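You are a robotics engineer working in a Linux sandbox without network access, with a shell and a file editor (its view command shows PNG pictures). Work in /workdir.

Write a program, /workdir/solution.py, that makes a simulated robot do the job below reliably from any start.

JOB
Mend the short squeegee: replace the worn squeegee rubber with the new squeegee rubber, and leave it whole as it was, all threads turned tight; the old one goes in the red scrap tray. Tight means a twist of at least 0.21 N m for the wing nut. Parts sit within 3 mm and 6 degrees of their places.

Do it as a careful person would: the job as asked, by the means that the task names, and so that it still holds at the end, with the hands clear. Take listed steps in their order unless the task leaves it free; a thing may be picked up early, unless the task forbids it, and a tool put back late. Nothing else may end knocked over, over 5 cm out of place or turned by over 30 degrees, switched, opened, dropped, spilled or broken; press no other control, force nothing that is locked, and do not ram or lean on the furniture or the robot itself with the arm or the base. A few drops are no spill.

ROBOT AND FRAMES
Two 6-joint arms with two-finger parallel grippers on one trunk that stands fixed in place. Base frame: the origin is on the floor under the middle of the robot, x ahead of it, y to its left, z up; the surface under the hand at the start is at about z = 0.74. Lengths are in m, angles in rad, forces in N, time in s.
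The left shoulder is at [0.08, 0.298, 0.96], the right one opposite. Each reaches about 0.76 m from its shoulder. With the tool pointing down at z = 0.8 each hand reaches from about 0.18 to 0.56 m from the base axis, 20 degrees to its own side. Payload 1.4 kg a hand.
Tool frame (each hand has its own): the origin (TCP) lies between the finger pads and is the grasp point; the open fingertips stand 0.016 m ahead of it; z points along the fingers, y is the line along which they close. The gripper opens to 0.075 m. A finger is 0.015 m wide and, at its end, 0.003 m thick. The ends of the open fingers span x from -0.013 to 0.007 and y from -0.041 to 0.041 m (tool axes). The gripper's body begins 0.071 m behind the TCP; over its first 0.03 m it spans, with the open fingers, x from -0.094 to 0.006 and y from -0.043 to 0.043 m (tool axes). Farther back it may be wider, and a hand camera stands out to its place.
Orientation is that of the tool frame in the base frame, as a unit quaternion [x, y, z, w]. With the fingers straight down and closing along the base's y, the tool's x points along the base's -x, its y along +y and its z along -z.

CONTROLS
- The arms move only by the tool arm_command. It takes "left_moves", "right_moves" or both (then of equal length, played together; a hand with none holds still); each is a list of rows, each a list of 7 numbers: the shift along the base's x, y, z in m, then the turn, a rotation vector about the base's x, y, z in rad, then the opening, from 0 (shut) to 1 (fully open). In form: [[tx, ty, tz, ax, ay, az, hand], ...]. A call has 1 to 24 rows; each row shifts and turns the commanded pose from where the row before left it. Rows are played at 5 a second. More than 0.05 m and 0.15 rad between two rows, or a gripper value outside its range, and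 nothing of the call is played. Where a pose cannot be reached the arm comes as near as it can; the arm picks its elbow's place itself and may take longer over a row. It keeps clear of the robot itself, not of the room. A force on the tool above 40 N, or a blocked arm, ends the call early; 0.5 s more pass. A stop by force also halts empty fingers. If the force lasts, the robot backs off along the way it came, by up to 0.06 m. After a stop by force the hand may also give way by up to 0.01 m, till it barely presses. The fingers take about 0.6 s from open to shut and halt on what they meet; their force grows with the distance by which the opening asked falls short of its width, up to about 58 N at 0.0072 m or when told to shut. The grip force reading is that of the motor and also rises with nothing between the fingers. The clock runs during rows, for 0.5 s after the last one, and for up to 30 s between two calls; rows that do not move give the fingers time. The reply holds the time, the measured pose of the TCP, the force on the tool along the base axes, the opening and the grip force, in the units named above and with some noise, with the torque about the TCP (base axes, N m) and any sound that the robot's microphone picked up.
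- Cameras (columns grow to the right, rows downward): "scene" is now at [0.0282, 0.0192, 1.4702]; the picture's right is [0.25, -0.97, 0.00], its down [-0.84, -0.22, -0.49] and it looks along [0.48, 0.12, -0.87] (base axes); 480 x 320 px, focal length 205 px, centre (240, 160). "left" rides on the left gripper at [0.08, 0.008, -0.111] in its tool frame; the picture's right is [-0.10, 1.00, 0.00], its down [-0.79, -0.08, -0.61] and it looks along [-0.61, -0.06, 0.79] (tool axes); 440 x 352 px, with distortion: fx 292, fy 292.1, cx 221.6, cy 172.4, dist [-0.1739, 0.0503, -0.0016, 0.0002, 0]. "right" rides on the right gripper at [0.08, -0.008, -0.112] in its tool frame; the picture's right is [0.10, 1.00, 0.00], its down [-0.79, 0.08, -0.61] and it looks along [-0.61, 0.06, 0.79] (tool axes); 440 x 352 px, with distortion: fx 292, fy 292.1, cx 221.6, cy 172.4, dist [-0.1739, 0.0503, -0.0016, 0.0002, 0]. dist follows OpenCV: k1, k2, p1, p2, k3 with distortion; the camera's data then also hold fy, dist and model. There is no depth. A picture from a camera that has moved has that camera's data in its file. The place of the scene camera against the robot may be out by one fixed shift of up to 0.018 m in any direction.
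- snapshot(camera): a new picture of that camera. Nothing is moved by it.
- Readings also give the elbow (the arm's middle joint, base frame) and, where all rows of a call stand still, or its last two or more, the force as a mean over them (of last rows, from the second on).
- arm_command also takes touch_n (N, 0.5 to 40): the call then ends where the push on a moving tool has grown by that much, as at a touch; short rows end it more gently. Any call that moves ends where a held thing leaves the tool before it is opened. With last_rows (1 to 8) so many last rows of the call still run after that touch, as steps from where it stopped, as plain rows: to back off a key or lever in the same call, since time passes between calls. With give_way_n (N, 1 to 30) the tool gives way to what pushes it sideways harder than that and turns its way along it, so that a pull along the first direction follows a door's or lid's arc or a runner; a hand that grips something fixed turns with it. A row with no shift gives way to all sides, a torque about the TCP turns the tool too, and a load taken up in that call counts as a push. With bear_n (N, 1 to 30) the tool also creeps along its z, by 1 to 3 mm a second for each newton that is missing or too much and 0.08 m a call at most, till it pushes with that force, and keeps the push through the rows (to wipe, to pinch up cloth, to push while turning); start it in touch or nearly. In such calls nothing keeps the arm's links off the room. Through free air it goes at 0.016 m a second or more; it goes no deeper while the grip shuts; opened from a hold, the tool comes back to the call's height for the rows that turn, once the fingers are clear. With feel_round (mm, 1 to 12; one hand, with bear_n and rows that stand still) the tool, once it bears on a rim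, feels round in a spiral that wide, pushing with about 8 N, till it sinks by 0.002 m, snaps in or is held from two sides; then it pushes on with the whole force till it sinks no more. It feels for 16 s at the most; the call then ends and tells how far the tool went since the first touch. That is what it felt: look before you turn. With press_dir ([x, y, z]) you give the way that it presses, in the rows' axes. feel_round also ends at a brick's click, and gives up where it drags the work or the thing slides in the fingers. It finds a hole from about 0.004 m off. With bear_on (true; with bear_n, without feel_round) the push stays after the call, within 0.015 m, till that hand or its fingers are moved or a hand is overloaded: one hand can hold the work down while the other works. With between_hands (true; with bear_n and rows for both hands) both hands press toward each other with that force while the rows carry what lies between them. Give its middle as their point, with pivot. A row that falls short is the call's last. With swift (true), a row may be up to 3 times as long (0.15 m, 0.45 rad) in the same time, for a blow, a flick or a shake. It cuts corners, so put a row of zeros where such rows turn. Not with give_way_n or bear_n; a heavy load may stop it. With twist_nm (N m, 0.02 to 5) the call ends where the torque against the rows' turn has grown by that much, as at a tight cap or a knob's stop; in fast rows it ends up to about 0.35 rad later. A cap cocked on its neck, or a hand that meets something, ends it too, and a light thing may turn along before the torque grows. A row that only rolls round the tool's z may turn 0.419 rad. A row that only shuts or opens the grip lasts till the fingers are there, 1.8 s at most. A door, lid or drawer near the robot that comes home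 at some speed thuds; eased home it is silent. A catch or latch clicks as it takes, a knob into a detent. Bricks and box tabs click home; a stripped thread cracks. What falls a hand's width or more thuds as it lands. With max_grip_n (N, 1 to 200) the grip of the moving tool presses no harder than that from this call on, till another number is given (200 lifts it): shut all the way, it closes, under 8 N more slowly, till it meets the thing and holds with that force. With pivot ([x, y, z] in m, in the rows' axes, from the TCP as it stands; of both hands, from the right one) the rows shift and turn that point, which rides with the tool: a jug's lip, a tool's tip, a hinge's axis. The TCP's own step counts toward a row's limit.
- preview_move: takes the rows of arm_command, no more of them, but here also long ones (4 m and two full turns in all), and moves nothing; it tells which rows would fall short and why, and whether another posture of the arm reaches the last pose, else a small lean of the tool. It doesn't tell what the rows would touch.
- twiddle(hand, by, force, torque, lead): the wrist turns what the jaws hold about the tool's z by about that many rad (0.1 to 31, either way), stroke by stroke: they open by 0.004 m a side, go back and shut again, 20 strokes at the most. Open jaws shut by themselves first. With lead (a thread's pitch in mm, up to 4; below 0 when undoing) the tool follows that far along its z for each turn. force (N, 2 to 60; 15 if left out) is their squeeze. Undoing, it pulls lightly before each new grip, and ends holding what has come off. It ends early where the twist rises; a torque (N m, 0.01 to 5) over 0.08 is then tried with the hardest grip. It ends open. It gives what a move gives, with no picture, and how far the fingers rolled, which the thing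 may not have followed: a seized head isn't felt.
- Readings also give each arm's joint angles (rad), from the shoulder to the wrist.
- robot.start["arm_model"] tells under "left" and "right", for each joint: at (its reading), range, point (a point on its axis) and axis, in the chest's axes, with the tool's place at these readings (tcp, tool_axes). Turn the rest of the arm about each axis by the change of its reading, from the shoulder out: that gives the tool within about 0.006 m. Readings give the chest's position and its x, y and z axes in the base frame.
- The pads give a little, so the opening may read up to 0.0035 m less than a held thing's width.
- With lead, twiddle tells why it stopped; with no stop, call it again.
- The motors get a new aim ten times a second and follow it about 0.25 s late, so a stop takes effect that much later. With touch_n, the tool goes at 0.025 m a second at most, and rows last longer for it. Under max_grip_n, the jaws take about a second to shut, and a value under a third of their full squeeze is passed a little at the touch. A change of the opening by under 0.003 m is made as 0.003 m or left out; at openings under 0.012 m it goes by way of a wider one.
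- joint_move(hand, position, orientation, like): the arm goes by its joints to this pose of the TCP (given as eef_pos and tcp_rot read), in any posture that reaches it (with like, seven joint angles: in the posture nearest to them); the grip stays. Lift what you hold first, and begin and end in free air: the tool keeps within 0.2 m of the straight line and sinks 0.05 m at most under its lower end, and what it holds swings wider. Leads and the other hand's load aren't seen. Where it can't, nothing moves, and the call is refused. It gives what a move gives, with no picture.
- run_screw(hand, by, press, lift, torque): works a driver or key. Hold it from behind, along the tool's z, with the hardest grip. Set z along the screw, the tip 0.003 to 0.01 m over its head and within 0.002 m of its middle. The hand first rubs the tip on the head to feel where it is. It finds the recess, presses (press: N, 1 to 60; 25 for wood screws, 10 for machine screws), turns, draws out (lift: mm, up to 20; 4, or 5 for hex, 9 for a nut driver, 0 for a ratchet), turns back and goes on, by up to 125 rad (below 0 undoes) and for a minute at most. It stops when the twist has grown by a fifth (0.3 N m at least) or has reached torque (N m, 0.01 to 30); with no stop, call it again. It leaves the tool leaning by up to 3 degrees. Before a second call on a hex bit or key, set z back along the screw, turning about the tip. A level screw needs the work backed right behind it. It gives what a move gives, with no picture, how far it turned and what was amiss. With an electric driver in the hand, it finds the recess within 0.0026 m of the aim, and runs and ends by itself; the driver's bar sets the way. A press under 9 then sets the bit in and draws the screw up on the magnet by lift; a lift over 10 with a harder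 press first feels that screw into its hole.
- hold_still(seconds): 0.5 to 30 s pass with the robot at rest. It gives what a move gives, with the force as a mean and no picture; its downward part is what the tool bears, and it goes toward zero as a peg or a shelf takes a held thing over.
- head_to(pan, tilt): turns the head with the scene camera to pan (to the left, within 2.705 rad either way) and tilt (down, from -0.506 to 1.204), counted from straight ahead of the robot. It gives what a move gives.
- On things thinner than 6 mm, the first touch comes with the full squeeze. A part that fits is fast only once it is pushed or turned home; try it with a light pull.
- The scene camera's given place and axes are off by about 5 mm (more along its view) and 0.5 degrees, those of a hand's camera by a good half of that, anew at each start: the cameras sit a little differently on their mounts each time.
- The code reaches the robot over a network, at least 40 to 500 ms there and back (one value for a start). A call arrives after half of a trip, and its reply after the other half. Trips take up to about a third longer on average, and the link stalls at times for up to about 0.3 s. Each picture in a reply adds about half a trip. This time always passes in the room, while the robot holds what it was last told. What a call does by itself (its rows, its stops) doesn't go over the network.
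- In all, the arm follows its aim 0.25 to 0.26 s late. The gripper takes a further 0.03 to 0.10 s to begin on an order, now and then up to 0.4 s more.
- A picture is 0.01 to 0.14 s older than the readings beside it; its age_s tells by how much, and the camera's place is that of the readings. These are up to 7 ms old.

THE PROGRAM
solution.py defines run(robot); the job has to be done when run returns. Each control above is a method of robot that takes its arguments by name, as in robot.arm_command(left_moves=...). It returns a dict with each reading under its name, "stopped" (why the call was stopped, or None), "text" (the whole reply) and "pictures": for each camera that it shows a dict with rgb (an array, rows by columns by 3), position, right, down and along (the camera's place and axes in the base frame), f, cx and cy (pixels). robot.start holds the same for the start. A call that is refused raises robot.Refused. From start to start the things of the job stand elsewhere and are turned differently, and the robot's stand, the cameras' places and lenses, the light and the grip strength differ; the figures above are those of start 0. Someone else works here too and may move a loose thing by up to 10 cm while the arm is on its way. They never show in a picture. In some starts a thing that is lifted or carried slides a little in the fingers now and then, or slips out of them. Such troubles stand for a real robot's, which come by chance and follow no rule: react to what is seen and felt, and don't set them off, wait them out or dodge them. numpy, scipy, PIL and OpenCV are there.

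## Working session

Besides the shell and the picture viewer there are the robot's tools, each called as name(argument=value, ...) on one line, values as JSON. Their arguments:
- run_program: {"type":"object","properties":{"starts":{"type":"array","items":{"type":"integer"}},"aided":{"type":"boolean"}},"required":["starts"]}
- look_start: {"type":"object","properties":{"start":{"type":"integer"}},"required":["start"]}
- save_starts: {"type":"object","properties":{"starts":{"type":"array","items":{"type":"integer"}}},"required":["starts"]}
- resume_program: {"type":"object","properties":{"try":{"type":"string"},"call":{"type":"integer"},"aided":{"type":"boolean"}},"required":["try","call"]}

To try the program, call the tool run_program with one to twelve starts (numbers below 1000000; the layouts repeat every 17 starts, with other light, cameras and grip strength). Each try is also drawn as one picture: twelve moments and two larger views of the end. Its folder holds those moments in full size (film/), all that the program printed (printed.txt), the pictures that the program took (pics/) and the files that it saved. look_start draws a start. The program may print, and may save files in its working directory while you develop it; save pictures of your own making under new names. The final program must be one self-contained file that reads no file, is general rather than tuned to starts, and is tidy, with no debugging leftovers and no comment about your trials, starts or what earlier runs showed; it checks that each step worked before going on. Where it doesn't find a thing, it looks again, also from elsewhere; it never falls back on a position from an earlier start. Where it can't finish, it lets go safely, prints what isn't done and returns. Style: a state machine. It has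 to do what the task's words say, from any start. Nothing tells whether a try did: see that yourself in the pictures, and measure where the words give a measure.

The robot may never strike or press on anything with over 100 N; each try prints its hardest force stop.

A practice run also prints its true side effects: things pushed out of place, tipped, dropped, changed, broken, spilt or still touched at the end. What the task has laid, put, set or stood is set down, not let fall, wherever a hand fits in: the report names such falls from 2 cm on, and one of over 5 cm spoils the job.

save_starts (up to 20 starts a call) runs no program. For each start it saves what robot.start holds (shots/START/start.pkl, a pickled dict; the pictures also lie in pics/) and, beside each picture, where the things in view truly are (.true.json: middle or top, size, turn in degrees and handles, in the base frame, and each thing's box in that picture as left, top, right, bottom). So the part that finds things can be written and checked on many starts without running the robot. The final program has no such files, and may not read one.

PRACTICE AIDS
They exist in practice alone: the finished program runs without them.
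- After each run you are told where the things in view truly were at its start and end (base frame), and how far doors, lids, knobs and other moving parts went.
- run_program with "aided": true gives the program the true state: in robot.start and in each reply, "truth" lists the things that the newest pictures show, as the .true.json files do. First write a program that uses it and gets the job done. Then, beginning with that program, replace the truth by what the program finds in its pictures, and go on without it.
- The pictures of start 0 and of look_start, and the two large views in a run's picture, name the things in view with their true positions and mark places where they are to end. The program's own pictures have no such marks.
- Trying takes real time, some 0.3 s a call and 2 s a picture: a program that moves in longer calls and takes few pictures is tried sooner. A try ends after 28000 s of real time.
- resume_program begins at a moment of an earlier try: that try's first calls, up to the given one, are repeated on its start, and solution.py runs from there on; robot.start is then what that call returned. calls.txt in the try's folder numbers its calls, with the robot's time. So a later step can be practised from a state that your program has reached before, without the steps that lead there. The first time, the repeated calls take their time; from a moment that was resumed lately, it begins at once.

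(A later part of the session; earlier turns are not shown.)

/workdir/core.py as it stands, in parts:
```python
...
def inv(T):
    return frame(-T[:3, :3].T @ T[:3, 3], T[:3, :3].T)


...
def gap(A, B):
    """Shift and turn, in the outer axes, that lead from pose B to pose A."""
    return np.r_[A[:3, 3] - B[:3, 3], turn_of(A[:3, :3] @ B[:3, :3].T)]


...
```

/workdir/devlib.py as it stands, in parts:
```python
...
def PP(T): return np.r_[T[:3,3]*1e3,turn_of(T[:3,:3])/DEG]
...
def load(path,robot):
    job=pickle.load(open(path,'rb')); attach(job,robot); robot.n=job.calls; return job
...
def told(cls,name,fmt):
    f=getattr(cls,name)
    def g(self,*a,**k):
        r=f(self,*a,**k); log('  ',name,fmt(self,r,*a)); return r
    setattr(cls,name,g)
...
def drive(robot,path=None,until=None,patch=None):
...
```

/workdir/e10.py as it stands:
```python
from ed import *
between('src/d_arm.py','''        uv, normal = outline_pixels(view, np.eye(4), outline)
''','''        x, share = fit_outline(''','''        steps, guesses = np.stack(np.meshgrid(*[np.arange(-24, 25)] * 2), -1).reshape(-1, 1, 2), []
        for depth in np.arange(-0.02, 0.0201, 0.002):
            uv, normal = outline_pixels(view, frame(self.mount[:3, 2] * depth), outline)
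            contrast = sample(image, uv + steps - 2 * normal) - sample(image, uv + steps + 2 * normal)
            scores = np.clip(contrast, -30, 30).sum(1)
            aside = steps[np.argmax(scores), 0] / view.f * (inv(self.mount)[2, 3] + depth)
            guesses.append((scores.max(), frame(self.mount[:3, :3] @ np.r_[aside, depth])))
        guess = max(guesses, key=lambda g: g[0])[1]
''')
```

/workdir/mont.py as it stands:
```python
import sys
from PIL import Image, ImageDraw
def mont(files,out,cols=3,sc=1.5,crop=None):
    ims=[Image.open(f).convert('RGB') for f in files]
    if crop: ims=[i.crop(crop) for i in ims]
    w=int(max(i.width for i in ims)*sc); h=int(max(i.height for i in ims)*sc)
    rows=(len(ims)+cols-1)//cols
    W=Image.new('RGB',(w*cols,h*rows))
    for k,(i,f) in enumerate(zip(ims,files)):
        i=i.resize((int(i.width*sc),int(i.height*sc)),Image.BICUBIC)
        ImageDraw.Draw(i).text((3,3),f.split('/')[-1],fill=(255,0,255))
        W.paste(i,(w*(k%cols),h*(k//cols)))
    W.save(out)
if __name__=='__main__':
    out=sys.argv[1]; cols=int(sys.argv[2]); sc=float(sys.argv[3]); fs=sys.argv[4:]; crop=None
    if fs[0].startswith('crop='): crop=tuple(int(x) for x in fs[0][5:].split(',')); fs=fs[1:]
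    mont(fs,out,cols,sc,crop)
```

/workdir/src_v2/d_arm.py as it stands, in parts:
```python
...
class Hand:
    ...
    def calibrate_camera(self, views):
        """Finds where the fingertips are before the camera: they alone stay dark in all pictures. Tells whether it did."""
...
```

```bash
cd /workdir && python e10.py && ./build.sh && grep -n "def calibrate_camera" -A24 src/d_arm.py && cat > t_cc2.py <<'E'
import pickle,numpy as np,glob,sys,cv2,time,re
import devlib
class Refused(Exception): pass
from core import *
import core
o=sys.stdout
_fo=core.fit_outline
last=[0]
def fo(*a,**k):
    r=_fo(*a,**k); last[0]=r; return r
core.fit_outline=fo
fs=['runs/054_start49/s_end.pkl']
for d in sorted(glob.glob('runs/04[0-9]_*')+glob.glob('runs/03[0-8]_*'))[-40:]:
    p=sorted(glob.glob(d+'/s_*.pkl'),key=lambda f:int(re.findall(r's_(\d+)',f)[-1]))
    if p and int(re.findall(r's_(\d+)',p[0])[-1])<60: fs.append(p[0])
for f in fs:
    try: job=pickle.load(open(f,'rb'))
    except Exception as e: o.write(f+' '+str(e)+'\n'); continue
    for hand in job.hands:
        if len(hand.sights)<5: continue
        old=hand.camera_shift; hand.width=0.075; t=time.time()
        ok=hand.calibrate_camera([v for v,_ in hand.sights])
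        d=inv(hand.mount)[:3,:3]@hand.camera_shift[:3,3]
        o.write(f"{f[5:22]} {hand.side[0]} {ok} {last[0][1]:.2f} cam-axes {np.round(d*1e3,1)} change {np.round(gap(hand.camera_shift,old)*devlib.U,2)} {time.time()-t:.2f}s\n")
E
python t_cc2.py
```

```text
140:    def calibrate_camera(self, views):
141-        """Finds where the fingertips are before the camera: they alone stay dark in all pictures. Tells whether it did."""
142-        view, image = views[-1], np.percentile([darkness(v) for v in views], 30, axis=0).astype(np.float32)
143-        saved, outline = view.T, finger_outline(self.width)
144-        view.T = self.mount
145-        steps, guesses = np.stack(np.meshgrid(*[np.arange(-24, 25)] * 2), -1).reshape(-1, 1, 2), []
146-        for depth in np.arange(-0.02, 0.0201, 0.002):
147-            uv, normal = outline_pixels(view, frame(self.mount[:3, 2] * depth), outline)
148-            contrast = sample(image, uv + steps - 2 * normal) - sample(image, uv + steps + 2 * normal)
149-            scores = np.clip(contrast, -30, 30).sum(1)
150-            aside = steps[np.argmax(scores), 0] / view.f * (inv(self.mount)[2, 3] + depth)
151-            guesses.append((scores.max(), frame(self.mount[:3, :3] @ np.r_[aside, depth])))
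152-        guess = max(guesses, key=lambda g: g[0])[1]
153-        x, share = fit_outline([(view, image, lambda T: outline, None)], lambda y: guess @ twist(y),
154-                               np.repeat([0.004, 0.004], 3), (5, 3, 2, 2))
155-        view.T = saved
156-        if share > 0.75:
157-            self.camera_shift = guess @ twist(x)
158-        return share > 0.75
159-
160-    # -- reach
161-
162-    def shoulder(self):
163-        return apply(self.work, self.chain.points[0] + (0, 0, 0.04))
164-
054_start49/s_end r True 0.96 cam-axes [ -0.3  -1.3 -10.3] change [ 7.3  -1.06 -7.35 -0.07  0.04  0.12] 0.16s
034_start23/s_38. l True 0.88 cam-axes [-0.2  2.5  2.8] change [-0.  0.  0.  0.  0.  0.] 0.15s
034_start23/s_38. r True 1.00 cam-axes [ 0.5  1.1 -1.5] change [ 0.   -0.   -0.04  0.01  0.   -0.01] 0.15s
034_start24/s_35. l True 0.99 cam-axes [-1.8  2.2  2.8] change [ 0. -0. -0. -0.  0. -0.] 0.17s
034_start24/s_35. r True 0.96 cam-axes [-0.9 -3.3  5.1] change [ 0.01  0.    0.04 -0.   -0.    0.  ] 0.14s
034_start25/s_35. l True 0.97 cam-axes [-3.8 -0.6  3.7] change [ 0.1   0.02 -0.16  0.01 -0.   -0.  ] 0.16s
034_start25/s_35. r True 0.97 cam-axes [-4.2  0.6 -1.7] change [ 0.11  0.01 -0.21 -0.01  0.01  0.03] 0.15s
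034_start27/s_34. l True 0.91 cam-axes [1.5 0.9 2.1] change [ 0.  0. -0.  0.  0.  0.] 0.14s
034_start27/s_34. r True 0.96 cam-axes [-0.9  1.8  1.9] change [ 0.  0. -0.  0.  0.  0.] 0.14s
034_start28/s_35. l True 1.00 cam-axes [-0.5 -1.9 -7.8] change [ 0.02  0.01 -0.13 -0.01  0.01  0.  ] 0.15s
034_start28/s_35. r True 0.97 cam-axes [-1.2 -0.7 -2.1] change [-0.    0.   -0.05  0.    0.   -0.  ] 0.14s
034_start43/s_34. l True 0.96 cam-axes [-0.3  0.1  1.8] change [-0.09 -0.01  0.16  0.    0.   -0.01] 0.14s
034_start43/s_34. r True 0.97 cam-axes [ 0.9  1.8 -2.4] change [-0.08  0.01  0.09  0.    0.01 -0.  ] 0.13s
036_start18/s_36. l True 0.97 cam-axes [ 0.2 -1.4 -3.5] change [-0.09  0.    0.03 -0.01  0.01  0.02] 0.14s
036_start18/s_36. r True 0.94 cam-axes [-1.  -0.3  4.7] change [-0.1   0.01  0.27 -0.    0.    0.01] 0.14s
036_start19/s_35. l True 0.91 cam-axes [-1.7 -0.3  0.5] change [-0.02  0.01 -0.15 -0.01 -0.01  0.03] 0.15s
036_start19/s_35. r True 0.99 cam-axes [-1.2 -1.5 -0.3] change [ 0.   -0.   -0.03  0.    0.   -0.  ] 0.14s
036_start20/s_35. l True 0.97 cam-axes [-0.  -0.1 -4.8] change [-0.09  0.    0.05 -0.01  0.    0.01] 0.14s
036_start20/s_35. r True 0.94 cam-axes [ 0.5 -2.8 -3.1] change [-0.08  0.01  0.19 -0.    0.    0.  ] 0.14s
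036_start21/s_37. l True 1.00 cam-axes [ 2.6  1.1 -5. ] change [ 0.    0.01 -0.13 -0.01  0.    0.01] 0.16s
036_start21/s_37. r True 0.97 cam-axes [ 1.8  2.4 -1.1] change [ 0.   -0.   -0.04  0.    0.   -0.  ] 0.15s
036_start29/s_38. l True 0.99 cam-axes [2.3 2.1 2. ] change [0. 0. 0. 0. 0. 0.] 0.15s
036_start29/s_38. r True 1.00 cam-axes [0.2 0.6 5.6] change [-0.    0.    0.06 -0.   -0.    0.  ] 0.15s
036_start30/s_35. l True 0.93 cam-axes [0.9 0.5 7.6] change [-0.01  0.    0.03 -0.   -0.01  0.  ] 0.15s
036_start30/s_35. r True 1.00 cam-axes [ 2.9 -2.7 -6. ] change [ 0.   -0.01 -0.1   0.01  0.   -0.  ] 0.16s
036_start31/s_35. l True 0.97 cam-axes [ 1.7  2.1 -0.5] change [ 0.01  0.   -0.01 -0.    0.   -0.  ] 0.15s
036_start31/s_35. r True 0.96 cam-axes [-3.3  1.2 -5.6] change [ 0.01 -0.   -0.07  0.01  0.01 -0.  ] 0.14s
036_start32/s_35. l True 0.99 cam-axes [ 1.1  0.5 -1.3] change [ 0.09  0.02 -0.25 -0.   -0.    0.02] 0.13s
036_start32/s_35. r True 0.94 cam-axes [ 1.1 -0.3 -0.1] change [ 0.09 -0.01 -0.19  0.01 -0.   -0.01] 0.13s
036_start33/s_35. l True 0.97 cam-axes [ 0.8 -0.7  3.5] change [ 0.1   0.01 -0.14  0.01 -0.   -0.  ] 0.15s
036_start33/s_35. r True 0.97 cam-axes [-0.2  0.7 -2.1] change [ 0.1  -0.02 -0.21  0.01  0.   -0.01] 0.15s
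036_start34/s_35. l True 0.97 cam-axes [-1.7 -2.1 -1. ] change [-0.    0.01 -0.04 -0.01  0.    0.02] 0.15s
036_start34/s_35. r True 0.99 cam-axes [-1.2  1.3 -3. ] change [-0.   -0.   -0.11  0.    0.   -0.  ] 0.15s
036_start35/s_36. l True 0.99 cam-axes [ 3.4  2.9 -3.3] change [-0.08 -0.01  0.21  0.    0.01 -0.02] 0.14s
036_start35/s_36. r True 0.96 cam-axes [-1.2  2.1 -4. ] change [-0.07  0.02  0.03  0.01  0.01  0.  ] 0.14s
036_start36/s_35. l True 0.97 cam-axes [-1.   2.6  2.7] change [-0.  0. -0.  0.  0.  0.] 0.15s
036_start36/s_35. r True 0.99 cam-axes [-0.5  1.9  5.3] change [-0.01 -0.   -0.02  0.   -0.   -0.01] 0.16s
047_start17/s_35. l True 0.97 cam-axes [-0.6 -0.2  4.2] change [ 0.1   0.01 -0.1   0.    0.    0.01] 0.15s
047_start17/s_35. r True 0.94 cam-axes [ 2.9 -0.7 -0. ] change [ 0.09 -0.02 -0.18 -0.    0.01  0.01] 0.15s
047_start18/s_36. l True 0.94 cam-axes [ 0.2 -1.4 -3.5] change [-0.1   0.    0.04 -0.01 -0.    0.02] 0.15s
047_start18/s_36. r True 0.93 cam-axes [-1.  -0.3  4.7] change [-0.1   0.01  0.17 -0.    0.    0.01] 0.14s
047_start19/s_35. l True 0.99 cam-axes [-1.8 -0.4  0.5] change [ 0.03 -0.01  0.04 -0.    0.    0.02] 0.14s
047_start19/s_35. r True 0.96 cam-axes [-1.3 -1.5 -0.3] change [ 0.01 -0.   -0.03 -0.    0.    0.  ] 0.14s
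047_start21/s_37. l True 0.99 cam-axes [ 2.6  1.  -5. ] change [ 0.01 -0.   -0.03 -0.    0.01 -0.01] 0.14s
047_start21/s_37. r True 0.97 cam-axes [ 1.8  2.4 -1.1] change [-0.   -0.   -0.1  -0.    0.    0.01] 0.14s
047_start25/s_35. l True 0.91 cam-axes [-3.8 -0.5  3.7] change [ 0.06  0.02 -0.17 -0.02 -0.    0.03] 0.16s
047_start25/s_35. r True 0.91 cam-axes [-4.2  0.6 -1.7] change [ 0.11 -0.01 -0.17  0.   -0.   -0.02] 0.14s
047_start35/s_36. l True 0.99 cam-axes [ 3.4  2.9 -3.3] change [-0.09 -0.01  0.05 -0.   -0.   -0.01] 0.15s
047_start35/s_36. r True 0.88 cam-axes [-1.2  2.1 -4. ] change [-0.11  0.02  0.14 -0.02  0.    0.01] 0.14s
047_start37/s_35. l True 0.99 cam-axes [ 1.4 -0.1  1.1] change [-0.1  -0.01  0.15 -0.   -0.    0.01] 0.15s
047_start37/s_35. r True 0.87 cam-axes [ 1.6 -1.6  8. ] change [-0.11  0.03  0.05 -0.02 -0.01  0.03] 0.16s
047_start38/s_35. l True 0.94 cam-axes [ 0.2  1.6 -2.7] change [ 0.01 -0.01  0.07  0.01  0.   -0.02] 0.15s
047_start38/s_35. r True 0.91 cam-axes [-1.8  1.3  7.2] change [-0.01  0.    0.04 -0.01 -0.    0.02] 0.14s
047_start40/s_34. l True 0.97 cam-axes [-2.2  0.6 -3.6] change [ 0.01  0.   -0.04 -0.    0.   -0.  ] 0.14s
047_start40/s_34. r True 0.94 cam-axes [-1.   1.7 -1.7] change [ 0.01 -0.   -0.06  0.01  0.   -0.  ] 0.14s
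047_start42/s_35. l True 0.96 cam-axes [2.1 0.1 5.7] change [0.11 0.01 0.01 0.   0.   0.  ] 0.14s
047_start42/s_35. r True 0.96 cam-axes [-0.2  1.6 -3.7] change [ 0.1  -0.01 -0.21  0.    0.01 -0.  ] 0.14s
```

View /workdir/runs/053_start56/film.png

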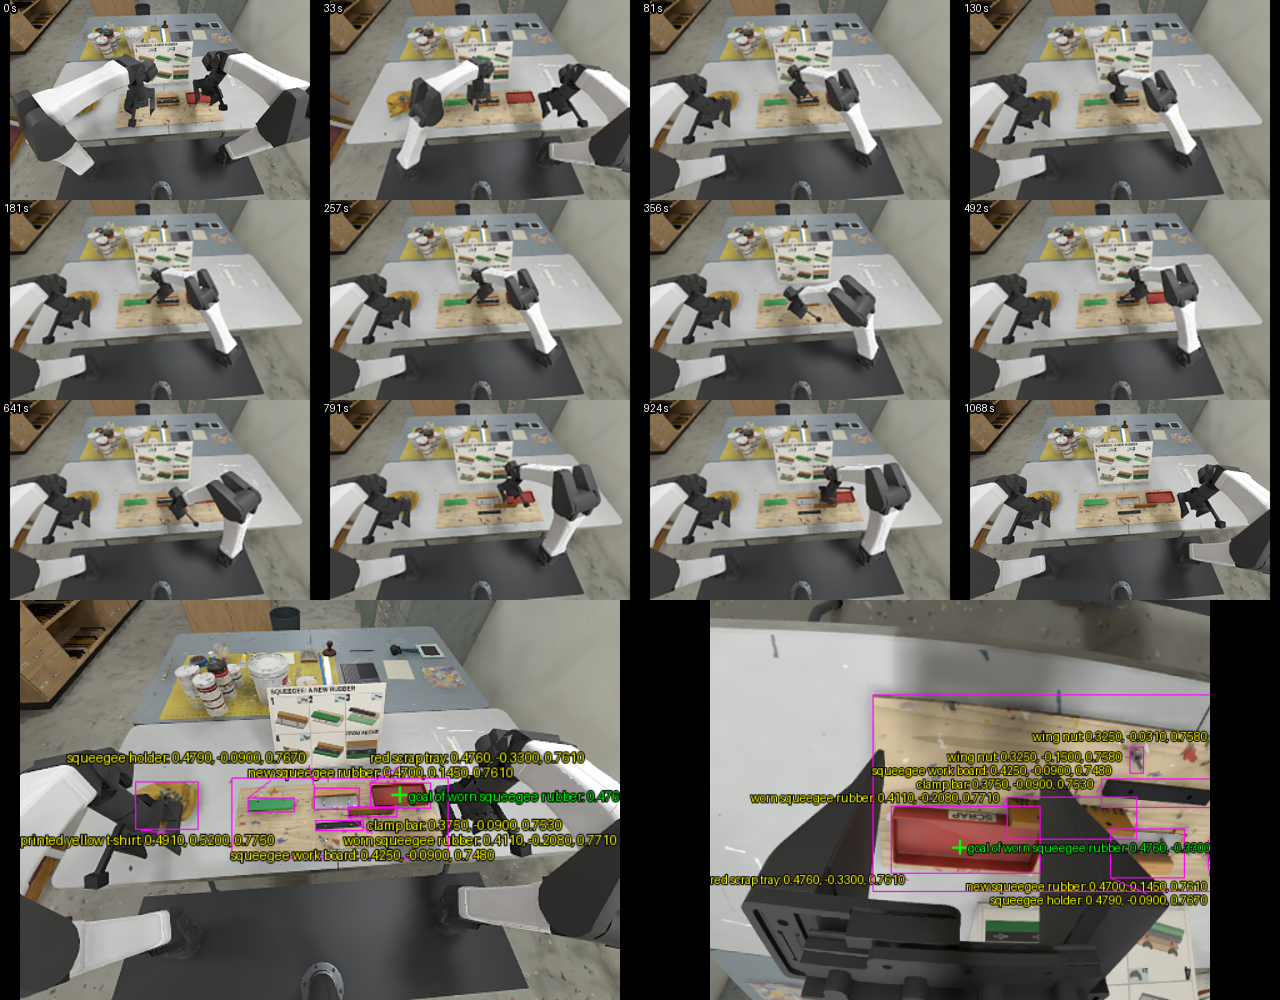

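```bash
cd /workdir && ls runs/053_start56/pics/*.png | xargs -n1 basename | awk -F_ '$1>360' | tr '\n' ' '; echo; cat src/f_parts.py
```

```text
361_right.png 366_right.png 369_right.png 371_right.png 373_right.png 375_right.png 381_right.png 390_right.png 394_right.png 396_right.png 398_right.png 400_right.png 408_right.png 417_right.png 421_right.png 423_right.png 425_right.png 427_right.png 442_right.png 445_right.png 449_right.png 451_right.png 453_right.png 458_right.png 460_right.png 462_right.png 471_right.png 474_right.png 477_right.png 480_right.png 483_right.png 486_right.png 489_right.png 493_right.png 496_right.png 499_right.png 502_right.png 505_right.png 508_right.png 511_right.png 514_right.png 518_right.png 521_right.png 524_right.png 527_right.png 530_right.png 533_right.png 536_right.png 539_right.png 543_right.png 546_right.png 549_right.png 552_right.png 555_right.png 558_right.png 561_right.png 564_right.png 567_right.png 571_right.png 574_right.png 577_right.png 580_right.png 583_right.png 586_right.png 589_right.png 592_right.png 595_right.png 599_right.png 602_right.png 605_right.png 608_right.png 611_right.png 614_right.png 617_right.png 620_right.png 623_right.png 626_right.png 630_right.png 633_right.png 636_right.png 639_right.png 642_right.png 645_right.png 648_right.png 651_right.png 654_right.png 
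# ---------------------------------------------------------------- the parts

def surface(x, y):
    """The height of the bench, the board or the assembled squeegee at these places."""
    squeegee, board = abs(y) < BAR_HALF[1], (BOARD_FRONT < x) & (x < BOARD_BACK) & (abs(y) < BOARD_END)
    return np.select([squeegee & (abs(x) < BAR_HALF[0]), squeegee & (abs(x + RUBBER_HOLE_X) < RUBBER_HALF[0]),
                      squeegee & (0 < x) & (x < HANDLE_X), board], [BAR_TOP, RUBBER_TOP, PLATE_TOP, 0.0], BENCH_TOP)


class Grip:
    """How a hand holds a part: at which point of it, how turned against it, and how leaning."""

    def __init__(self, hand, point, angle, lean, cost):
        self.hand, self.point, self.angle, self.lean, self.cost = hand, point, angle, lean, cost
        self.kind = hand.side, angle, lean

    def pose(self, T, above=0.0):
        p = apply(T, self.point) + (0, 0, above)
        return np.r_[p, self.hand.bearing(p) + wrap(yaw_of(T) + self.angle - self.hand.bearing(p)), self.lean]


class Slab:
    """The clamp bar or a rubber. Its frame T lies on its underside, midway between its holes."""
    LYING = np.array([0.004, 0.006, 0.004, 0.06, 0.1, 0.05])
    NUDGED = np.array([0.003, 0.003, 1e-5, 1e-4, 1e-4, 0.03])
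    holes = np.array([(0, -STUD_Y, 0), (0, STUD_Y, 0)])

    def __init__(self, name, colour, half, hole_x=0.0, z=0.0):
        self.name, self.colour, self.half = name, colour, half
        self.width, self.height = 2 * half[0], 2 * half[2]
        self.opening = self.width + 0.016
        self.middle = frame((-hole_x, 0, half[2]))
        self.T = frame((0, 0, z))
        self.lost = False
        self.held = None

    def grips(self, hand):
        """Across its width and a little toward the camera, which then sees both ends."""
        ways = (0.018, 10, 0), (0.018, 17, 0.01), (0.03, 17, 0.02), (0.03, 24, 0.03)
        return [Grip(hand, (self.middle[0, 3], side * offset, GRIP_HEIGHT), -side * np.pi / 2, lean * DEG, cost)
                for side in (-1, 1) for offset, lean, cost in ways]

    def hook(self, hand, side):
        """The fingers behind the end from which they can draw it toward that side."""
        return Grip(hand, (self.middle[0, 3], -side * (self.half[1] + 0.016), GRIP_HEIGHT), -side * np.pi / 2, LEAN, 0)

    def cover(self, view):
        return view.cover(self.T @ self.middle, -self.half - 0.001, self.half + 0.001)

    def shade(self, view):
        """An image that is high on this part."""
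        if self.colour == "dark":
            return darkness(view)
        return 200 * (view.greenness + (view.warmth / 2 if self.colour == "orange" else 0))

    def fit(self, views, T, spread, reaches=(10, 8, 6, 4, 2, 2)):
        """The frame near T at which the outline fits the pictures, and the share of it that was found."""
        shots = [(v, self.shade(v), box_shape(v, self.half), v.hidden) for v in views]
        x, share = fit_outline(shots, lambda y: T @ twist(y) @ self.middle, spread, reaches)
        return T @ twist(x), share

    def seek(self, views, z, reach, swing):
        """The rough frame of the part at the height z, within reach and swing of where it was, and its fit."""
        pattern, top, fit = slab_pattern(self.colour, self.half), self.T @ self.middle, 0.0
        for far, wide, step, notch in ((reach, swing, 0.002, 3 * DEG), (0.006, 3 * DEG, 0.001, DEG)):
            yaws = yaw_of(top) + np.arange(-wide, wide + 1e-6, notch)
            top, fit = find_pattern(views, z + self.height, top[:2, 3], far, yaws, pattern, step)
        return top @ frame((0, 0, -self.half[2])) @ inv(self.middle), fit

    def turned(self, T):
        return T @ self.middle @ flat_frame(0, 0, 0, np.pi) @ inv(self.middle)

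    def overlap(self, views, T):
        """How well the part's colour fills its outline at T and ends there, from 0 to 1."""
        filled, whole, box, around = 0, 300, T @ self.middle, self.half + (0.004, 0.02, 0)
        for view in views:
            colour = view.colour(self.colour) * (1 - view.hidden)
            inside = view.cover(box, -self.half, self.half) * (1 - view.hidden)
            filled += (colour * inside).sum()
            whole += np.maximum(inside, colour * view.cover(box, -around, around)).sum()
        return filled / whole

    def spot(self, views, reach=0.14):
        """Finds the part in the pictures. Tells whether it did."""
        def judge(guess, spread, reaches=(20, 14, 10, 6, 4, 2, 2), bonus=0.0):
            T, share = self.fit(views, guess, spread, reaches)
            overlap = self.overlap(views, T)
            on_bench = (T @ self.middle)[0, 3] > BOARD_FRONT - 0.01 and T[2, 3] > -0.015
            return T, (share + overlap + bonus) * (share > 0.45 and overlap > 0.4 and on_bench)

        near, fit = self.seek(views, self.T[2, 3], 0.012, 6 * DEG)
        found = [(None, 0)]
        if not self.lost:
            found += [judge(self.T, self.LYING, (10, 8, 6, 4, 2, 2), 0.05), judge(near, self.LYING)]
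        if max(score for _, score in found) < 1.4 or self.seek(views, self.T[2, 3], reach, np.pi / 2)[1] > fit + 0.1:
            for z in (0.0, 0.008, 0.016, 0.03):
                rough, fit = self.seek(views, z, reach, np.pi / 2)
                if fit > 0.35:
                    found.append(judge(rough, self.LYING * 2))
        T, score = max(found, key=lambda f: f[1])
        if not score:
            return False
        if self.middle[0, 3] and (self.lost or apart(T, self.T) > 0.02):
            T = min((T, self.turned(T)), key=lambda F: self.light_in_holes(views, F))
        self.T, self.lost = T, False
        return True

    def light_in_holes(self, views, T):
        holes = apply(T, self.holes + (0, 0, self.height - 0.001))
        return sum(sample(cv2.erode(v.lightness, disk(2)), v.pixels(holes)[None]).sum() for v in views)

    def take(self, view):
        """Notes how the part sits in the fingers that have just shut on it."""
        floor = min((0.0, 0.008, PLATE_TOP, RUBBER_TOP), key=lambda z: abs(z - self.T[2, 3]))
        if tilt_of(self.T) < 2 * DEG and abs(floor - self.T[2, 3]) < 0.002:
            self.T, _ = self.fit([view], flat_frame(*self.T[:2, 3], floor, yaw_of(self.T)), self.NUDGED)
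        else:
            self.T, _ = self.fit([view], self.T, self.LYING)
        self.held = inv(view.tool) @ self.T

    def edges(self, eye):
        """The edges of its top, of its holes and of the end that faces eye."""
        (x, y, _), m, top = self.half, self.middle[0, 3], self.height
        ends = (-1, top), (1, top), (np.sign(eye[1]), 0)
        return np.vstack([line_edges((m - x, s * y, z), (m + x, s * y, z), 10) for s, z in ends]
                         + [line_edges((m + s * x, -y, top), (m + s * x, y, top), 10) for s in (-1, 1)]
                         + [circle_edges(0, s * STUD_Y, top, 0.0036, 14) for s in (-1, 1)])

    def follow(self, view):
        """Looks how far the part has sunk and swung between the fingers, and allows for it. Tells whether its seat is known."""
        guess, pivot = view.tool @ self.held, inv(self.held)[:3, 3] + (0, 0, 0.002)
        shots = [(view, self.edges(apply(inv(guess), view.eye)) - np.r_[pivot, 0, 0, 0])]
        steps = 1, 0.002, 0.001, 0.02, 1, 1
        T, fit = match_edges(shots, guess @ frame(pivot), (0, 0, 0.003, 0.25, 0, 0), steps)
        shifted, better = match_edges(shots, guess @ frame(pivot), (0, 0.012, 0.003, 0.25, 0, 0), steps)
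        known = fit > max(0.4, better - 0.07)
        if better > 0.4:
            self.held = inv(view.tool) @ (T if known else shifted) @ frame(-pivot)
        self.T = view.tool @ self.held
        return known


class Tray(Slab):
    """The scrap tray. It stands level, and is told by its red silhouette."""

    def __init__(self):
        super().__init__("scrap tray", "red", TRAY_HALF)

    def fit(self, views, T):
        """The frame near T whose box holds all the red, with only red within its rim; and the fit in the worst picture."""
        seen = [(1 - v.hidden) * (1 - v.colour("orange")) for v in views]
        red = [v.colour("red") * s for v, s in zip(views, seen)]
        other = [s - r for s, r in zip(seen, red)]

        def totals(images, F, foot=0.0, margin=0.0):
            x, y = self.half[:2] + margin
            return np.array([image[v.cover(F, (-x, -y, foot), (x, y, self.height)) > 0].sum() for v, image in zip(views, images)])

        moves = np.stack(np.meshgrid(*[(0, 1, -1)] * 3), -1).reshape(-1, 3)
        for step in (0.016, 0.008, 0.004, 0.002, 0.001):
            for _ in range(12):
                frames = [T @ flat_frame(x, y, 0, 10 * yaw) for x, y, yaw in moves * step]
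                gain = np.array([(totals(red, F) - totals(other, F, self.height)).sum() for F in frames])
                best = np.argmax(gain - 3000 * step * abs(moves).sum(1))
                T = frames[best]
                if best == 0:
                    break
        whole = totals(red, T, margin=0.03) + totals(other, T, self.height)
        return T, min((totals(red, T) / np.maximum(whole, 1))[whole > 3000], default=0.0)

    def spot(self, views, reach=0.14):
        T, fit = self.fit(views, self.T)
        if self.lost or fit < 0.8:
            T, fit = self.fit(views, self.seek(views, 0.0, reach, np.pi / 2)[0])
        if fit > 0.75:
            self.T, self.lost = T, False
        return fit > 0.75

    def holds(self, slab):
        corners = apply(inv(self.T) @ slab.T @ slab.middle, [slab.half * (a, b, 1) for a in (-1, 1) for b in (-1, 1)])
        return not slab.lost and (abs(corners[:, :2]) < self.half[:2]).all() and corners[:, 2].max() < self.height


class Nut:
    """A wing nut. Its frame T lies under its hub, with x along the wings.

    wound is the height that it would have on its stud if the thread had no end; snug, that it has borne a twist."""
    EDGES = nut_edges()
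    name, width, height, opening, holes = "wing nut", 0.0125, 0.019, 0.03, np.zeros((1, 3))

    def __init__(self, end):
        self.end = end
        self.T = flat_frame(0, end * STUD_Y, BAR_TOP, np.pi / 2)
        self.wound = BAR_TOP
        self.lost = self.snug = False
        self.held = self.twin = None

    def grips(self, hand):
        """By the hub, with the wings between the fingers."""
        return [Grip(hand, (0, 0, GRIP_HEIGHT), angle, lean * DEG, cost)
                for angle in (0, np.pi) for lean, cost in ((10, 0), (16, 0.01), (0, 0.015), (-10, 0.03))]

    def cover(self, view):
        return view.cover(self.T, (-0.016, -0.007, 0), (0.016, 0.007, self.height))

    def match(self, views, T, reach, swing, rise=0.0):
        return match_edges([(v, self.EDGES) for v in views], T, (*np.broadcast_to(reach, 2), rise, 0, 0, swing),
                           (0.001, 0.001, 0.001, 1, 1, 0.15))

    def hubs(self, view, reach):
        """The likeliest places of a hub that stands on something, out of line with the studs and the other nut."""
        steps = np.arange(-reach, reach, 0.001)
        x, y = (a.ravel() for a in np.meshgrid(self.T[0, 3] + steps, self.T[1, 3] + steps))
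        P = np.c_[x, y, surface(x, y)]
        free = view.inside(view.pixels(P), 12)
        decoys = [(stud, 0.004) for stud in Slab.holes + (0, 0, STUD_TOP)] + [(apply(self.twin.T, (0, 0, HUB_TOP)), 0.01)]
        for decoy, radius in decoys:
            free &= np.linalg.norm(np.cross(P + (0, 0, HUB_TOP) - decoy, unit(decoy - view.eye)), axis=1) > radius
        frames, fit = np.tile(np.eye(4), (free.sum(), 1, 1)), np.zeros(len(P), np.float32)
        frames[:, :3, 3] = P[free]
        if free.any():
            fit[free] = edge_fit(view, self.EDGES[:44:2], frames)
        peaks = np.flatnonzero((fit == cv2.dilate(fit.reshape(len(steps), -1), disk(5)).ravel()) & (fit > 0.25))
        return P[peaks[np.argsort(-fit[peaks])][:16]]

    def spot(self, views, reach=0.14):
        """Finds the nut in the pictures: where it was, on its stud, or upright somewhere near."""
        on_stud = flat_frame(0, self.end * STUD_Y, THREAD_START, yaw_of(self.T))
        T, fit = self.match(views, self.T, 0.004, np.pi / 2)
        if self.lost or fit < 0.3:
            found = [self.match(views, on_stud, 0.003, np.pi / 2)]
            found += [self.match(views, flat_frame(*p, yaw_of(self.T)), 0.001, np.pi / 2) for p in self.hubs(views[-1], reach)]
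            T, fit = max(found, key=lambda f: f[1])
            if fit < 0.36:
                return False
        self.T, self.lost = T, False
        return True

    def seat(self, view, reach, swing=0.0):
        """The nut's frame between the fingers, sought within reach and swing of where it was taken, and its fit."""
        T = view.tool @ self.held
        edges = held_nut_edges(np.sign(apply(inv(T), view.eye)[0]))
        return match_edges([(view, edges)], T, (reach, 0, 0, 0, swing, 0), (reach / 8, 1, 1, 1, 0.05, 1))

    def take(self, view):
        self.held = inv(view.tool) @ self.T
        self.held[1, 3] = 0
        self.T = self.seat(view, 0.0007)[0]
        self.held = inv(view.tool) @ self.T

    def follow(self, view):
        """Tells whether the nut still sits in the fingers as it was taken."""
        self.T = view.tool @ self.held
        return self.seat(view, 0.0007)[1] > self.seat(view, 0.005, 0.4)[1] - 0.15


class Holder:
    """The squeegee's holder; it has a little play between its cleats."""

    def __init__(self):
        self.T = np.eye(4)

    def stud(self, end, z=0.0):
        return self.T @ frame((0, end * STUD_Y, z))

    def spot(self, views, ends, foot):
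        """Finds the studs that show from the height foot up, in pictures from two sides. Tells whether it did."""
        shots = [(v, np.vstack([stud_edges(v.eye - (0, end * STUD_Y, 0), foot) + (0, end * STUD_Y, 0, 0, 0, 0) for end in ends]))
                 for v in views]
        T, fit = match_edges(shots, np.eye(4), (0.003, 0.003, 0, 0, 0, 0.02 * (len(ends) > 1)), (0.0005, 0.0005, 1, 1, 1, 0.01))
        if fit > 0.25:
            self.T = T
        return fit > 0.25
```

```bash
cd /workdir && P=runs/053_start56/pics; python mont.py my/m56.png 4 0.8 $(for n in 396 398 400 408 417 421 423 425 427 442 445 449 451 453 458 460 462 471 474 654; do echo $P/${n}_right.png; done)
```

```text
(no output)
```

View /workdir/my/m56.png

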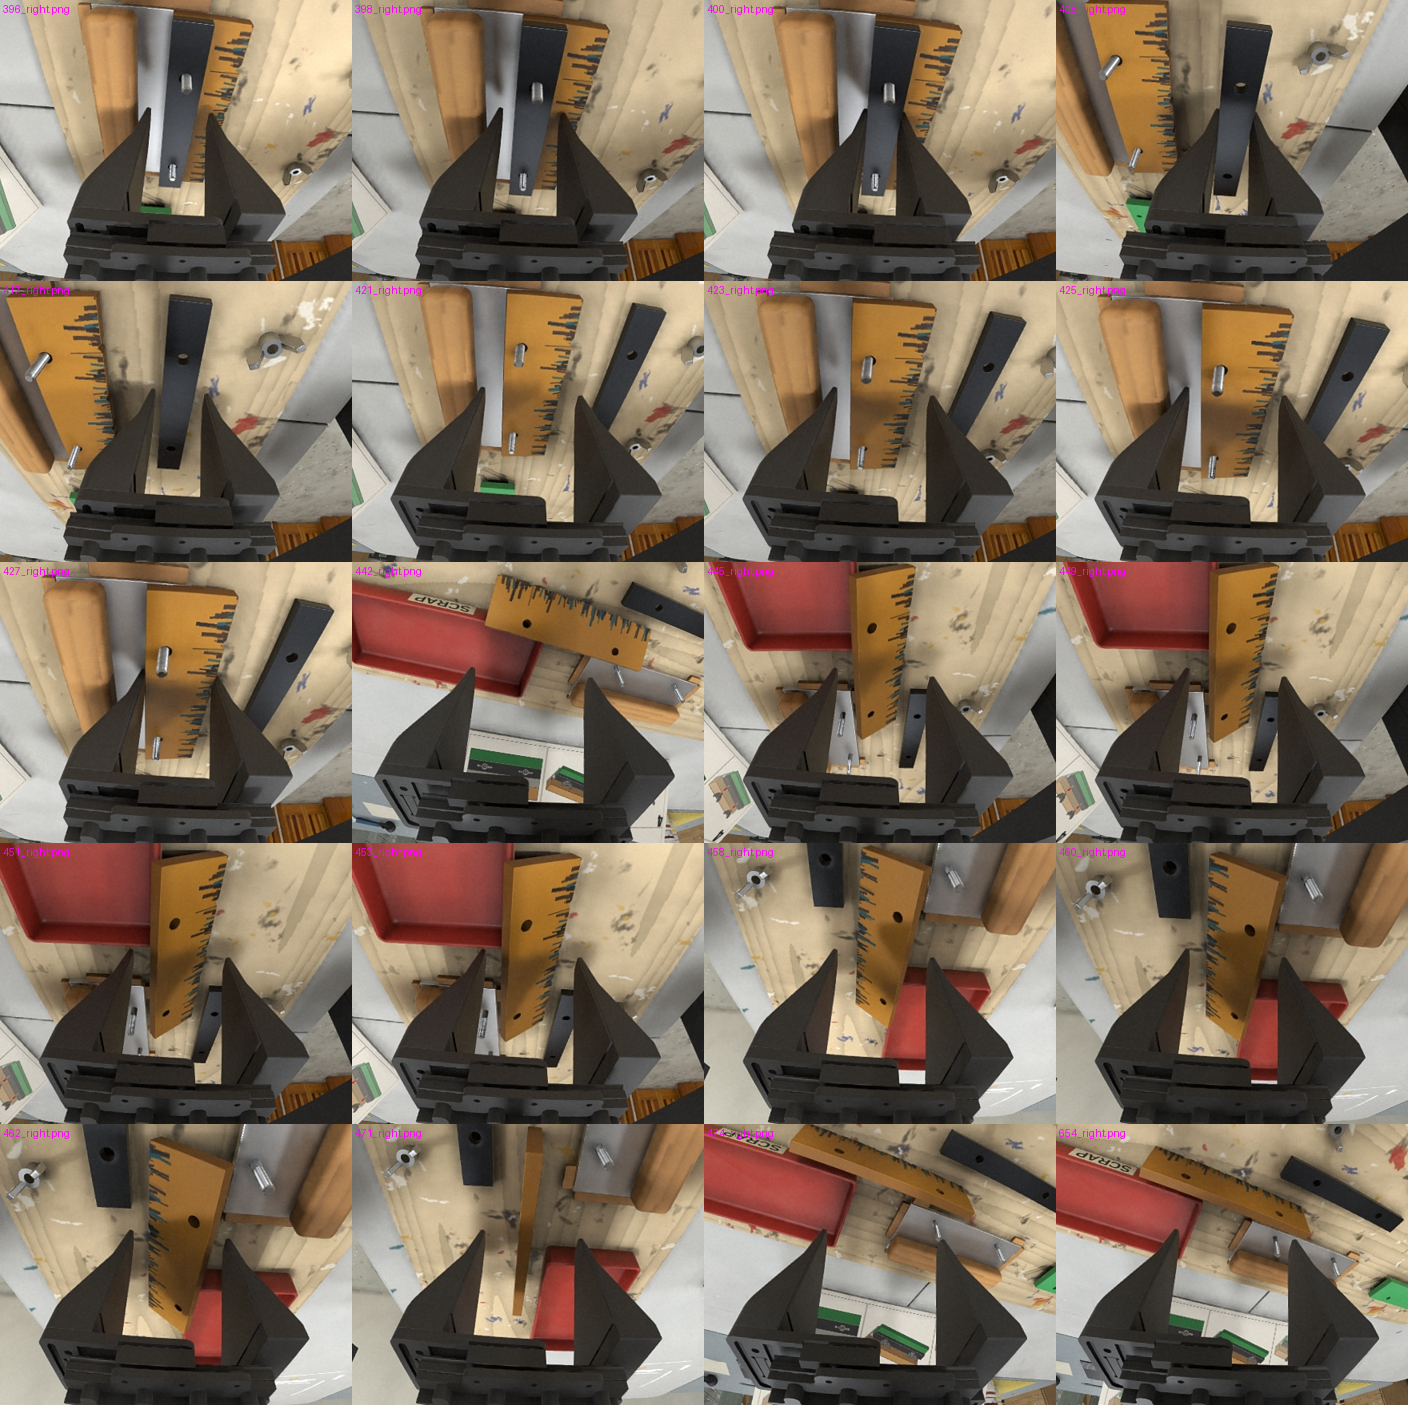

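```bash
cd /workdir && cat > solution.py <<'E'
import sys; sys.path.insert(0,'/workdir')
from devlib import *
told(Hand,'calibrate_camera',lambda s,r,v:(r,len(v),PP(s.camera_shift).round(1).tolist()))
def run(robot): drive(robot,until='unscrew_nut')
E
```

```text
(no output)
```

run_program(starts=[77,94,111,128,145,162,179,49], aided=true)

```text
start 77: the program ran to its end; ended at 49 s after 34 calls; force stops 0; side effects: none; picture: runs/055_start77/film.png
truly, at the start (base frame, m): new squeegee rubber middle [0.519, 0.295, 0.761], turned -90.0 degrees; clamp bar middle [0.505, 0.06, 0.768], turned -90.0 degrees; wing nut middle [0.505, 0.105, 0.781], turned -90.0 degrees; wing nut middle [0.505, 0.015, 0.781], turned -90.0 degrees; worn squeegee rubber middle [0.493, 0.06, 0.759], turned -90.0 degrees; red scrap tray top [0.525, -0.18, 0.753], turned -90.0 degrees; red scrap tray middle [0.525, -0.18, 0.761], turned -90.0 degrees; squeegee work board middle [0.475, 0.06, 0.748], turned -90.0 degrees; squeegee holder middle [0.529, 0.06, 0.767], turned -90.0 degrees
truly, at the end (base frame, m): new squeegee rubber middle [0.519, 0.295, 0.761], turned -90.0 degrees; clamp bar middle [0.505, 0.06, 0.768], turned -90.0 degrees; wing nut middle [0.505, 0.105, 0.781], turned -90.0 degrees; wing nut middle [0.505, 0.015, 0.781], turned -90.0 degrees; worn squeegee rubber middle [0.493, 0.06, 0.759], turned -90.0 degrees; squeegee work board middle [0.475, 0.06, 0.748], turned -90.0 degrees; squeegee holder middle [0.529, 0.06, 0.767], turned -90.0 degrees; red scrap tray middle [0.525, -0.18, 0.761], turned -90.0 degrees; squeegee leaflet middle [0.742, 0.109, 0.873], turned -94.0 degrees
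unscrew_nut {}

start 94: the program ran to its end; ended at 58 s after 34 calls; force stops 0; side effects: none; picture: runs/055_start94/film.png
truly, at the start (base frame, m): new squeegee rubber middle [0.519, 0.295, 0.761], turned -90.0 degrees; clamp bar middle [0.505, 0.06, 0.768], turned -90.0 degrees; wing nut middle [0.505, 0.105, 0.781], turned -90.0 degrees; wing nut middle [0.505, 0.015, 0.781], turned -90.0 degrees; worn squeegee rubber middle [0.493, 0.06, 0.759], turned -90.0 degrees; red scrap tray top [0.525, -0.18, 0.753], turned -90.0 degrees; squeegee work board middle [0.475, 0.06, 0.748], turned -90.0 degrees; red scrap tray middle [0.525, -0.18, 0.761], turned -90.0 degrees; squeegee holder middle [0.529, 0.06, 0.767], turned -90.0 degrees
truly, at the end (base frame, m): new squeegee rubber middle [0.519, 0.295, 0.761], turned -90.0 degrees; clamp bar middle [0.505, 0.06, 0.768], turned -90.0 degrees; wing nut middle [0.505, 0.105, 0.781], turned -90.0 degrees; wing nut middle [0.505, 0.015, 0.781], turned -90.0 degrees; worn squeegee rubber middle [0.493, 0.06, 0.759], turned -90.0 degrees; squeegee work board middle [0.475, 0.06, 0.748], turned -90.0 degrees; squeegee holder middle [0.529, 0.06, 0.767], turned -90.0 degrees; red scrap tray middle [0.525, -0.18, 0.761], turned -90.0 degrees; squeegee leaflet middle [0.742, 0.109, 0.873], turned -94.0 degrees
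unscrew_nut {}

start 111: the program ran to its end; ended at 67 s after 34 calls; force stops 0; side effects: none; picture: runs/055_start111/film.png
truly, at the start (base frame, m): new squeegee rubber middle [0.519, 0.295, 0.761], turned -90.0 degrees; clamp bar middle [0.505, 0.06, 0.768], turned -90.0 degrees; wing nut middle [0.505, 0.105, 0.781], turned -90.0 degrees; wing nut middle [0.505, 0.015, 0.781], turned -90.0 degrees; worn squeegee rubber middle [0.493, 0.06, 0.759], turned -90.0 degrees; red scrap tray top [0.525, -0.18, 0.753], turned -90.0 degrees; red scrap tray middle [0.525, -0.18, 0.761], turned -90.0 degrees; squeegee work board middle [0.475, 0.06, 0.748], turned -90.0 degrees; squeegee holder middle [0.529, 0.06, 0.767], turned -90.0 degrees
truly, at the end (base frame, m): new squeegee rubber middle [0.519, 0.295, 0.761], turned -90.0 degrees; clamp bar middle [0.505, 0.06, 0.768], turned -90.0 degrees; wing nut middle [0.505, 0.105, 0.781], turned -90.0 degrees; wing nut middle [0.505, 0.015, 0.781], turned -90.0 degrees; worn squeegee rubber middle [0.493, 0.06, 0.759], turned -90.0 degrees; squeegee work board middle [0.475, 0.06, 0.748], turned -90.0 degrees; squeegee holder middle [0.529, 0.06, 0.767], turned -90.0 degrees; red scrap tray middle [0.525, -0.18, 0.761], turned -90.0 degrees; squeegee leaflet middle [0.742, 0.109, 0.873], turned -94.0 degrees
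unscrew_nut {}

start 128: the program ran to its end; ended at 48 s after 34 calls; force stops 0; side effects: none; picture: runs/055_start128/film.png
truly, at the start (base frame, m): new squeegee rubber middle [0.519, 0.295, 0.761], turned -90.0 degrees; clamp bar middle [0.505, 0.06, 0.768], turned -90.0 degrees; wing nut middle [0.505, 0.105, 0.781], turned -90.0 degrees; worn squeegee rubber middle [0.493, 0.06, 0.759], turned -90.0 degrees; red scrap tray top [0.525, -0.18, 0.753], turned -90.0 degrees; red scrap tray middle [0.525, -0.18, 0.761], turned -90.0 degrees; squeegee work board middle [0.475, 0.06, 0.748], turned -90.0 degrees; squeegee holder middle [0.529, 0.06, 0.767], turned -90.0 degrees
truly, at the end (base frame, m): new squeegee rubber middle [0.519, 0.295, 0.761], turned -90.0 degrees; clamp bar middle [0.505, 0.06, 0.768], turned -90.0 degrees; wing nut middle [0.505, 0.105, 0.781], turned -90.0 degrees; wing nut middle [0.505, 0.015, 0.781], turned -90.0 degrees; worn squeegee rubber middle [0.493, 0.06, 0.759], turned -90.0 degrees; squeegee work board middle [0.475, 0.06, 0.748], turned -90.0 degrees; squeegee holder middle [0.529, 0.06, 0.767], turned -90.0 degrees; red scrap tray middle [0.525, -0.18, 0.761], turned -90.0 degrees; squeegee leaflet middle [0.742, 0.109, 0.873], turned -94.0 degrees
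unscrew_nut {}

start 145: the program ran to its end; ended at 52 s after 34 calls; force stops 0; side effects: none; picture: runs/055_start145/film.png
truly, at the start (base frame, m): new squeegee rubber middle [0.519, 0.295, 0.761], turned -90.0 degrees; clamp bar middle [0.505, 0.06, 0.768], turned -90.0 degrees; wing nut middle [0.505, 0.105, 0.781], turned -90.0 degrees; wing nut middle [0.505, 0.015, 0.781], turned -90.0 degrees; worn squeegee rubber middle [0.493, 0.06, 0.759], turned -90.0 degrees; red scrap tray top [0.525, -0.18, 0.753], turned -90.0 degrees; squeegee work board middle [0.475, 0.06, 0.748], turned -90.0 degrees; red scrap tray middle [0.525, -0.18, 0.761], turned -90.0 degrees; squeegee holder middle [0.529, 0.06, 0.767], turned -90.0 degrees
truly, at the end (base frame, m): new squeegee rubber middle [0.519, 0.295, 0.761], turned -90.0 degrees; clamp bar middle [0.505, 0.06, 0.768], turned -90.0 degrees; wing nut middle [0.505, 0.105, 0.781], turned -90.0 degrees; wing nut middle [0.505, 0.015, 0.781], turned -90.0 degrees; worn squeegee rubber middle [0.493, 0.06, 0.759], turned -90.0 degrees; squeegee work board middle [0.475, 0.06, 0.748], turned -90.0 degrees; squeegee holder middle [0.529, 0.06, 0.767], turned -90.0 degrees; red scrap tray middle [0.525, -0.18, 0.761], turned -90.0 degrees; squeegee leaflet middle [0.742, 0.109, 0.873], turned -94.0 degrees
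unscrew_nut {}

start 162: the program ran to its end; ended at 51 s after 34 calls; force stops 0; side effects: none; picture: runs/055_start162/film.png
truly, at the start (base frame, m): new squeegee rubber middle [0.519, 0.295, 0.761], turned -90.0 degrees; clamp bar middle [0.505, 0.06, 0.768], turned -90.0 degrees; wing nut middle [0.505, 0.105, 0.781], turned -90.0 degrees; wing nut middle [0.505, 0.015, 0.781], turned -90.0 degrees; worn squeegee rubber middle [0.493, 0.06, 0.759], turned -90.0 degrees; red scrap tray top [0.525, -0.18, 0.753], turned -90.0 degrees; squeegee work board middle [0.475, 0.06, 0.748], turned -90.0 degrees; red scrap tray middle [0.525, -0.18, 0.761], turned -90.0 degrees; squeegee holder middle [0.529, 0.06, 0.767], turned -90.0 degrees
truly, at the end (base frame, m): new squeegee rubber middle [0.519, 0.295, 0.761], turned -90.0 degrees; clamp bar middle [0.505, 0.06, 0.768], turned -90.0 degrees; wing nut middle [0.505, 0.105, 0.781], turned -90.0 degrees; wing nut middle [0.505, 0.015, 0.781], turned -90.0 degrees; worn squeegee rubber middle [0.493, 0.06, 0.759], turned -90.0 degrees; squeegee work board middle [0.475, 0.06, 0.748], turned -90.0 degrees; squeegee holder middle [0.529, 0.06, 0.767], turned -90.0 degrees; red scrap tray middle [0.525, -0.18, 0.761], turned -90.0 degrees; squeegee leaflet middle [0.742, 0.109, 0.873], turned -94.0 degrees
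unscrew_nut {}

start 179: the program ran to its end; ended at 56 s after 34 calls; force stops 0; side effects: none; picture: runs/055_start179/film.png
truly, at the start (base frame, m): new squeegee rubber middle [0.519, 0.295, 0.761], turned -90.0 degrees; clamp bar middle [0.505, 0.06, 0.768], turned -90.0 degrees; wing nut middle [0.505, 0.105, 0.781], turned -90.0 degrees; wing nut middle [0.505, 0.015, 0.781], turned -90.0 degrees; worn squeegee rubber middle [0.493, 0.06, 0.759], turned -90.0 degrees; red scrap tray top [0.525, -0.18, 0.753], turned -90.0 degrees; squeegee work board middle [0.475, 0.06, 0.748], turned -90.0 degrees; squeegee holder middle [0.529, 0.06, 0.767], turned -90.0 degrees; red scrap tray middle [0.525, -0.18, 0.761], turned -90.0 degrees; squeegee leaflet middle [0.742, 0.109, 0.873], turned -94.0 degrees
truly, at the end (base frame, m): new squeegee rubber middle [0.519, 0.295, 0.761], turned -90.0 degrees; clamp bar middle [0.505, 0.06, 0.768], turned -90.0 degrees; wing nut middle [0.505, 0.105, 0.781], turned -90.0 degrees; wing nut middle [0.505, 0.015, 0.781], turned -90.0 degrees; worn squeegee rubber middle [0.493, 0.06, 0.759], turned -90.0 degrees; squeegee work board middle [0.475, 0.06, 0.748], turned -90.0 degrees; squeegee holder middle [0.529, 0.06, 0.767], turned -90.0 degrees; red scrap tray middle [0.525, -0.18, 0.761], turned -90.0 degrees; squeegee leaflet middle [0.742, 0.109, 0.873], turned -94.0 degrees
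unscrew_nut {}

start 49: the program ran to its end; ended at 49 s after 34 calls; force stops 0; side effects: none; picture: runs/055_start49/film.png
truly, at the start (base frame, m): new squeegee rubber middle [0.469, 0.145, 0.761], turned -90.0 degrees; clamp bar middle [0.455, -0.09, 0.768], turned -90.0 degrees; wing nut middle [0.455, -0.045, 0.781], turned -90.0 degrees; wing nut middle [0.455, -0.135, 0.781], turned -90.0 degrees; worn squeegee rubber middle [0.443, -0.09, 0.759], turned -90.0 degrees; red scrap tray top [0.475, -0.33, 0.753], turned -90.0 degrees; squeegee work board middle [0.425, -0.09, 0.748], turned -90.0 degrees; squeegee holder middle [0.479, -0.09, 0.767], turned -90.0 degrees; red scrap tray middle [0.475, -0.33, 0.761], turned -90.0 degrees; squeegee leaflet middle [0.731, -0.008, 0.873], turned -82.0 degrees
truly, at the end (base frame, m): clamp bar middle [0.455, -0.09, 0.768], turned -90.0 degrees; wing nut middle [0.455, -0.045, 0.781], turned -90.0 degrees; wing nut middle [0.455, -0.135, 0.781], turned -90.0 degrees; worn squeegee rubber middle [0.443, -0.09, 0.759], turned -90.0 degrees; red scrap tray top [0.475, -0.33, 0.753], turned -90.0 degrees; squeegee work board middle [0.425, -0.09, 0.748], turned -90.0 degrees; squeegee holder middle [0.479, -0.09, 0.767], turned -90.0 degrees; red scrap tray middle [0.475, -0.33, 0.761], turned -90.0 degrees; squeegee leaflet middle [0.731, -0.008, 0.873], turned -82.0 degrees
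unscrew_nut {}
```

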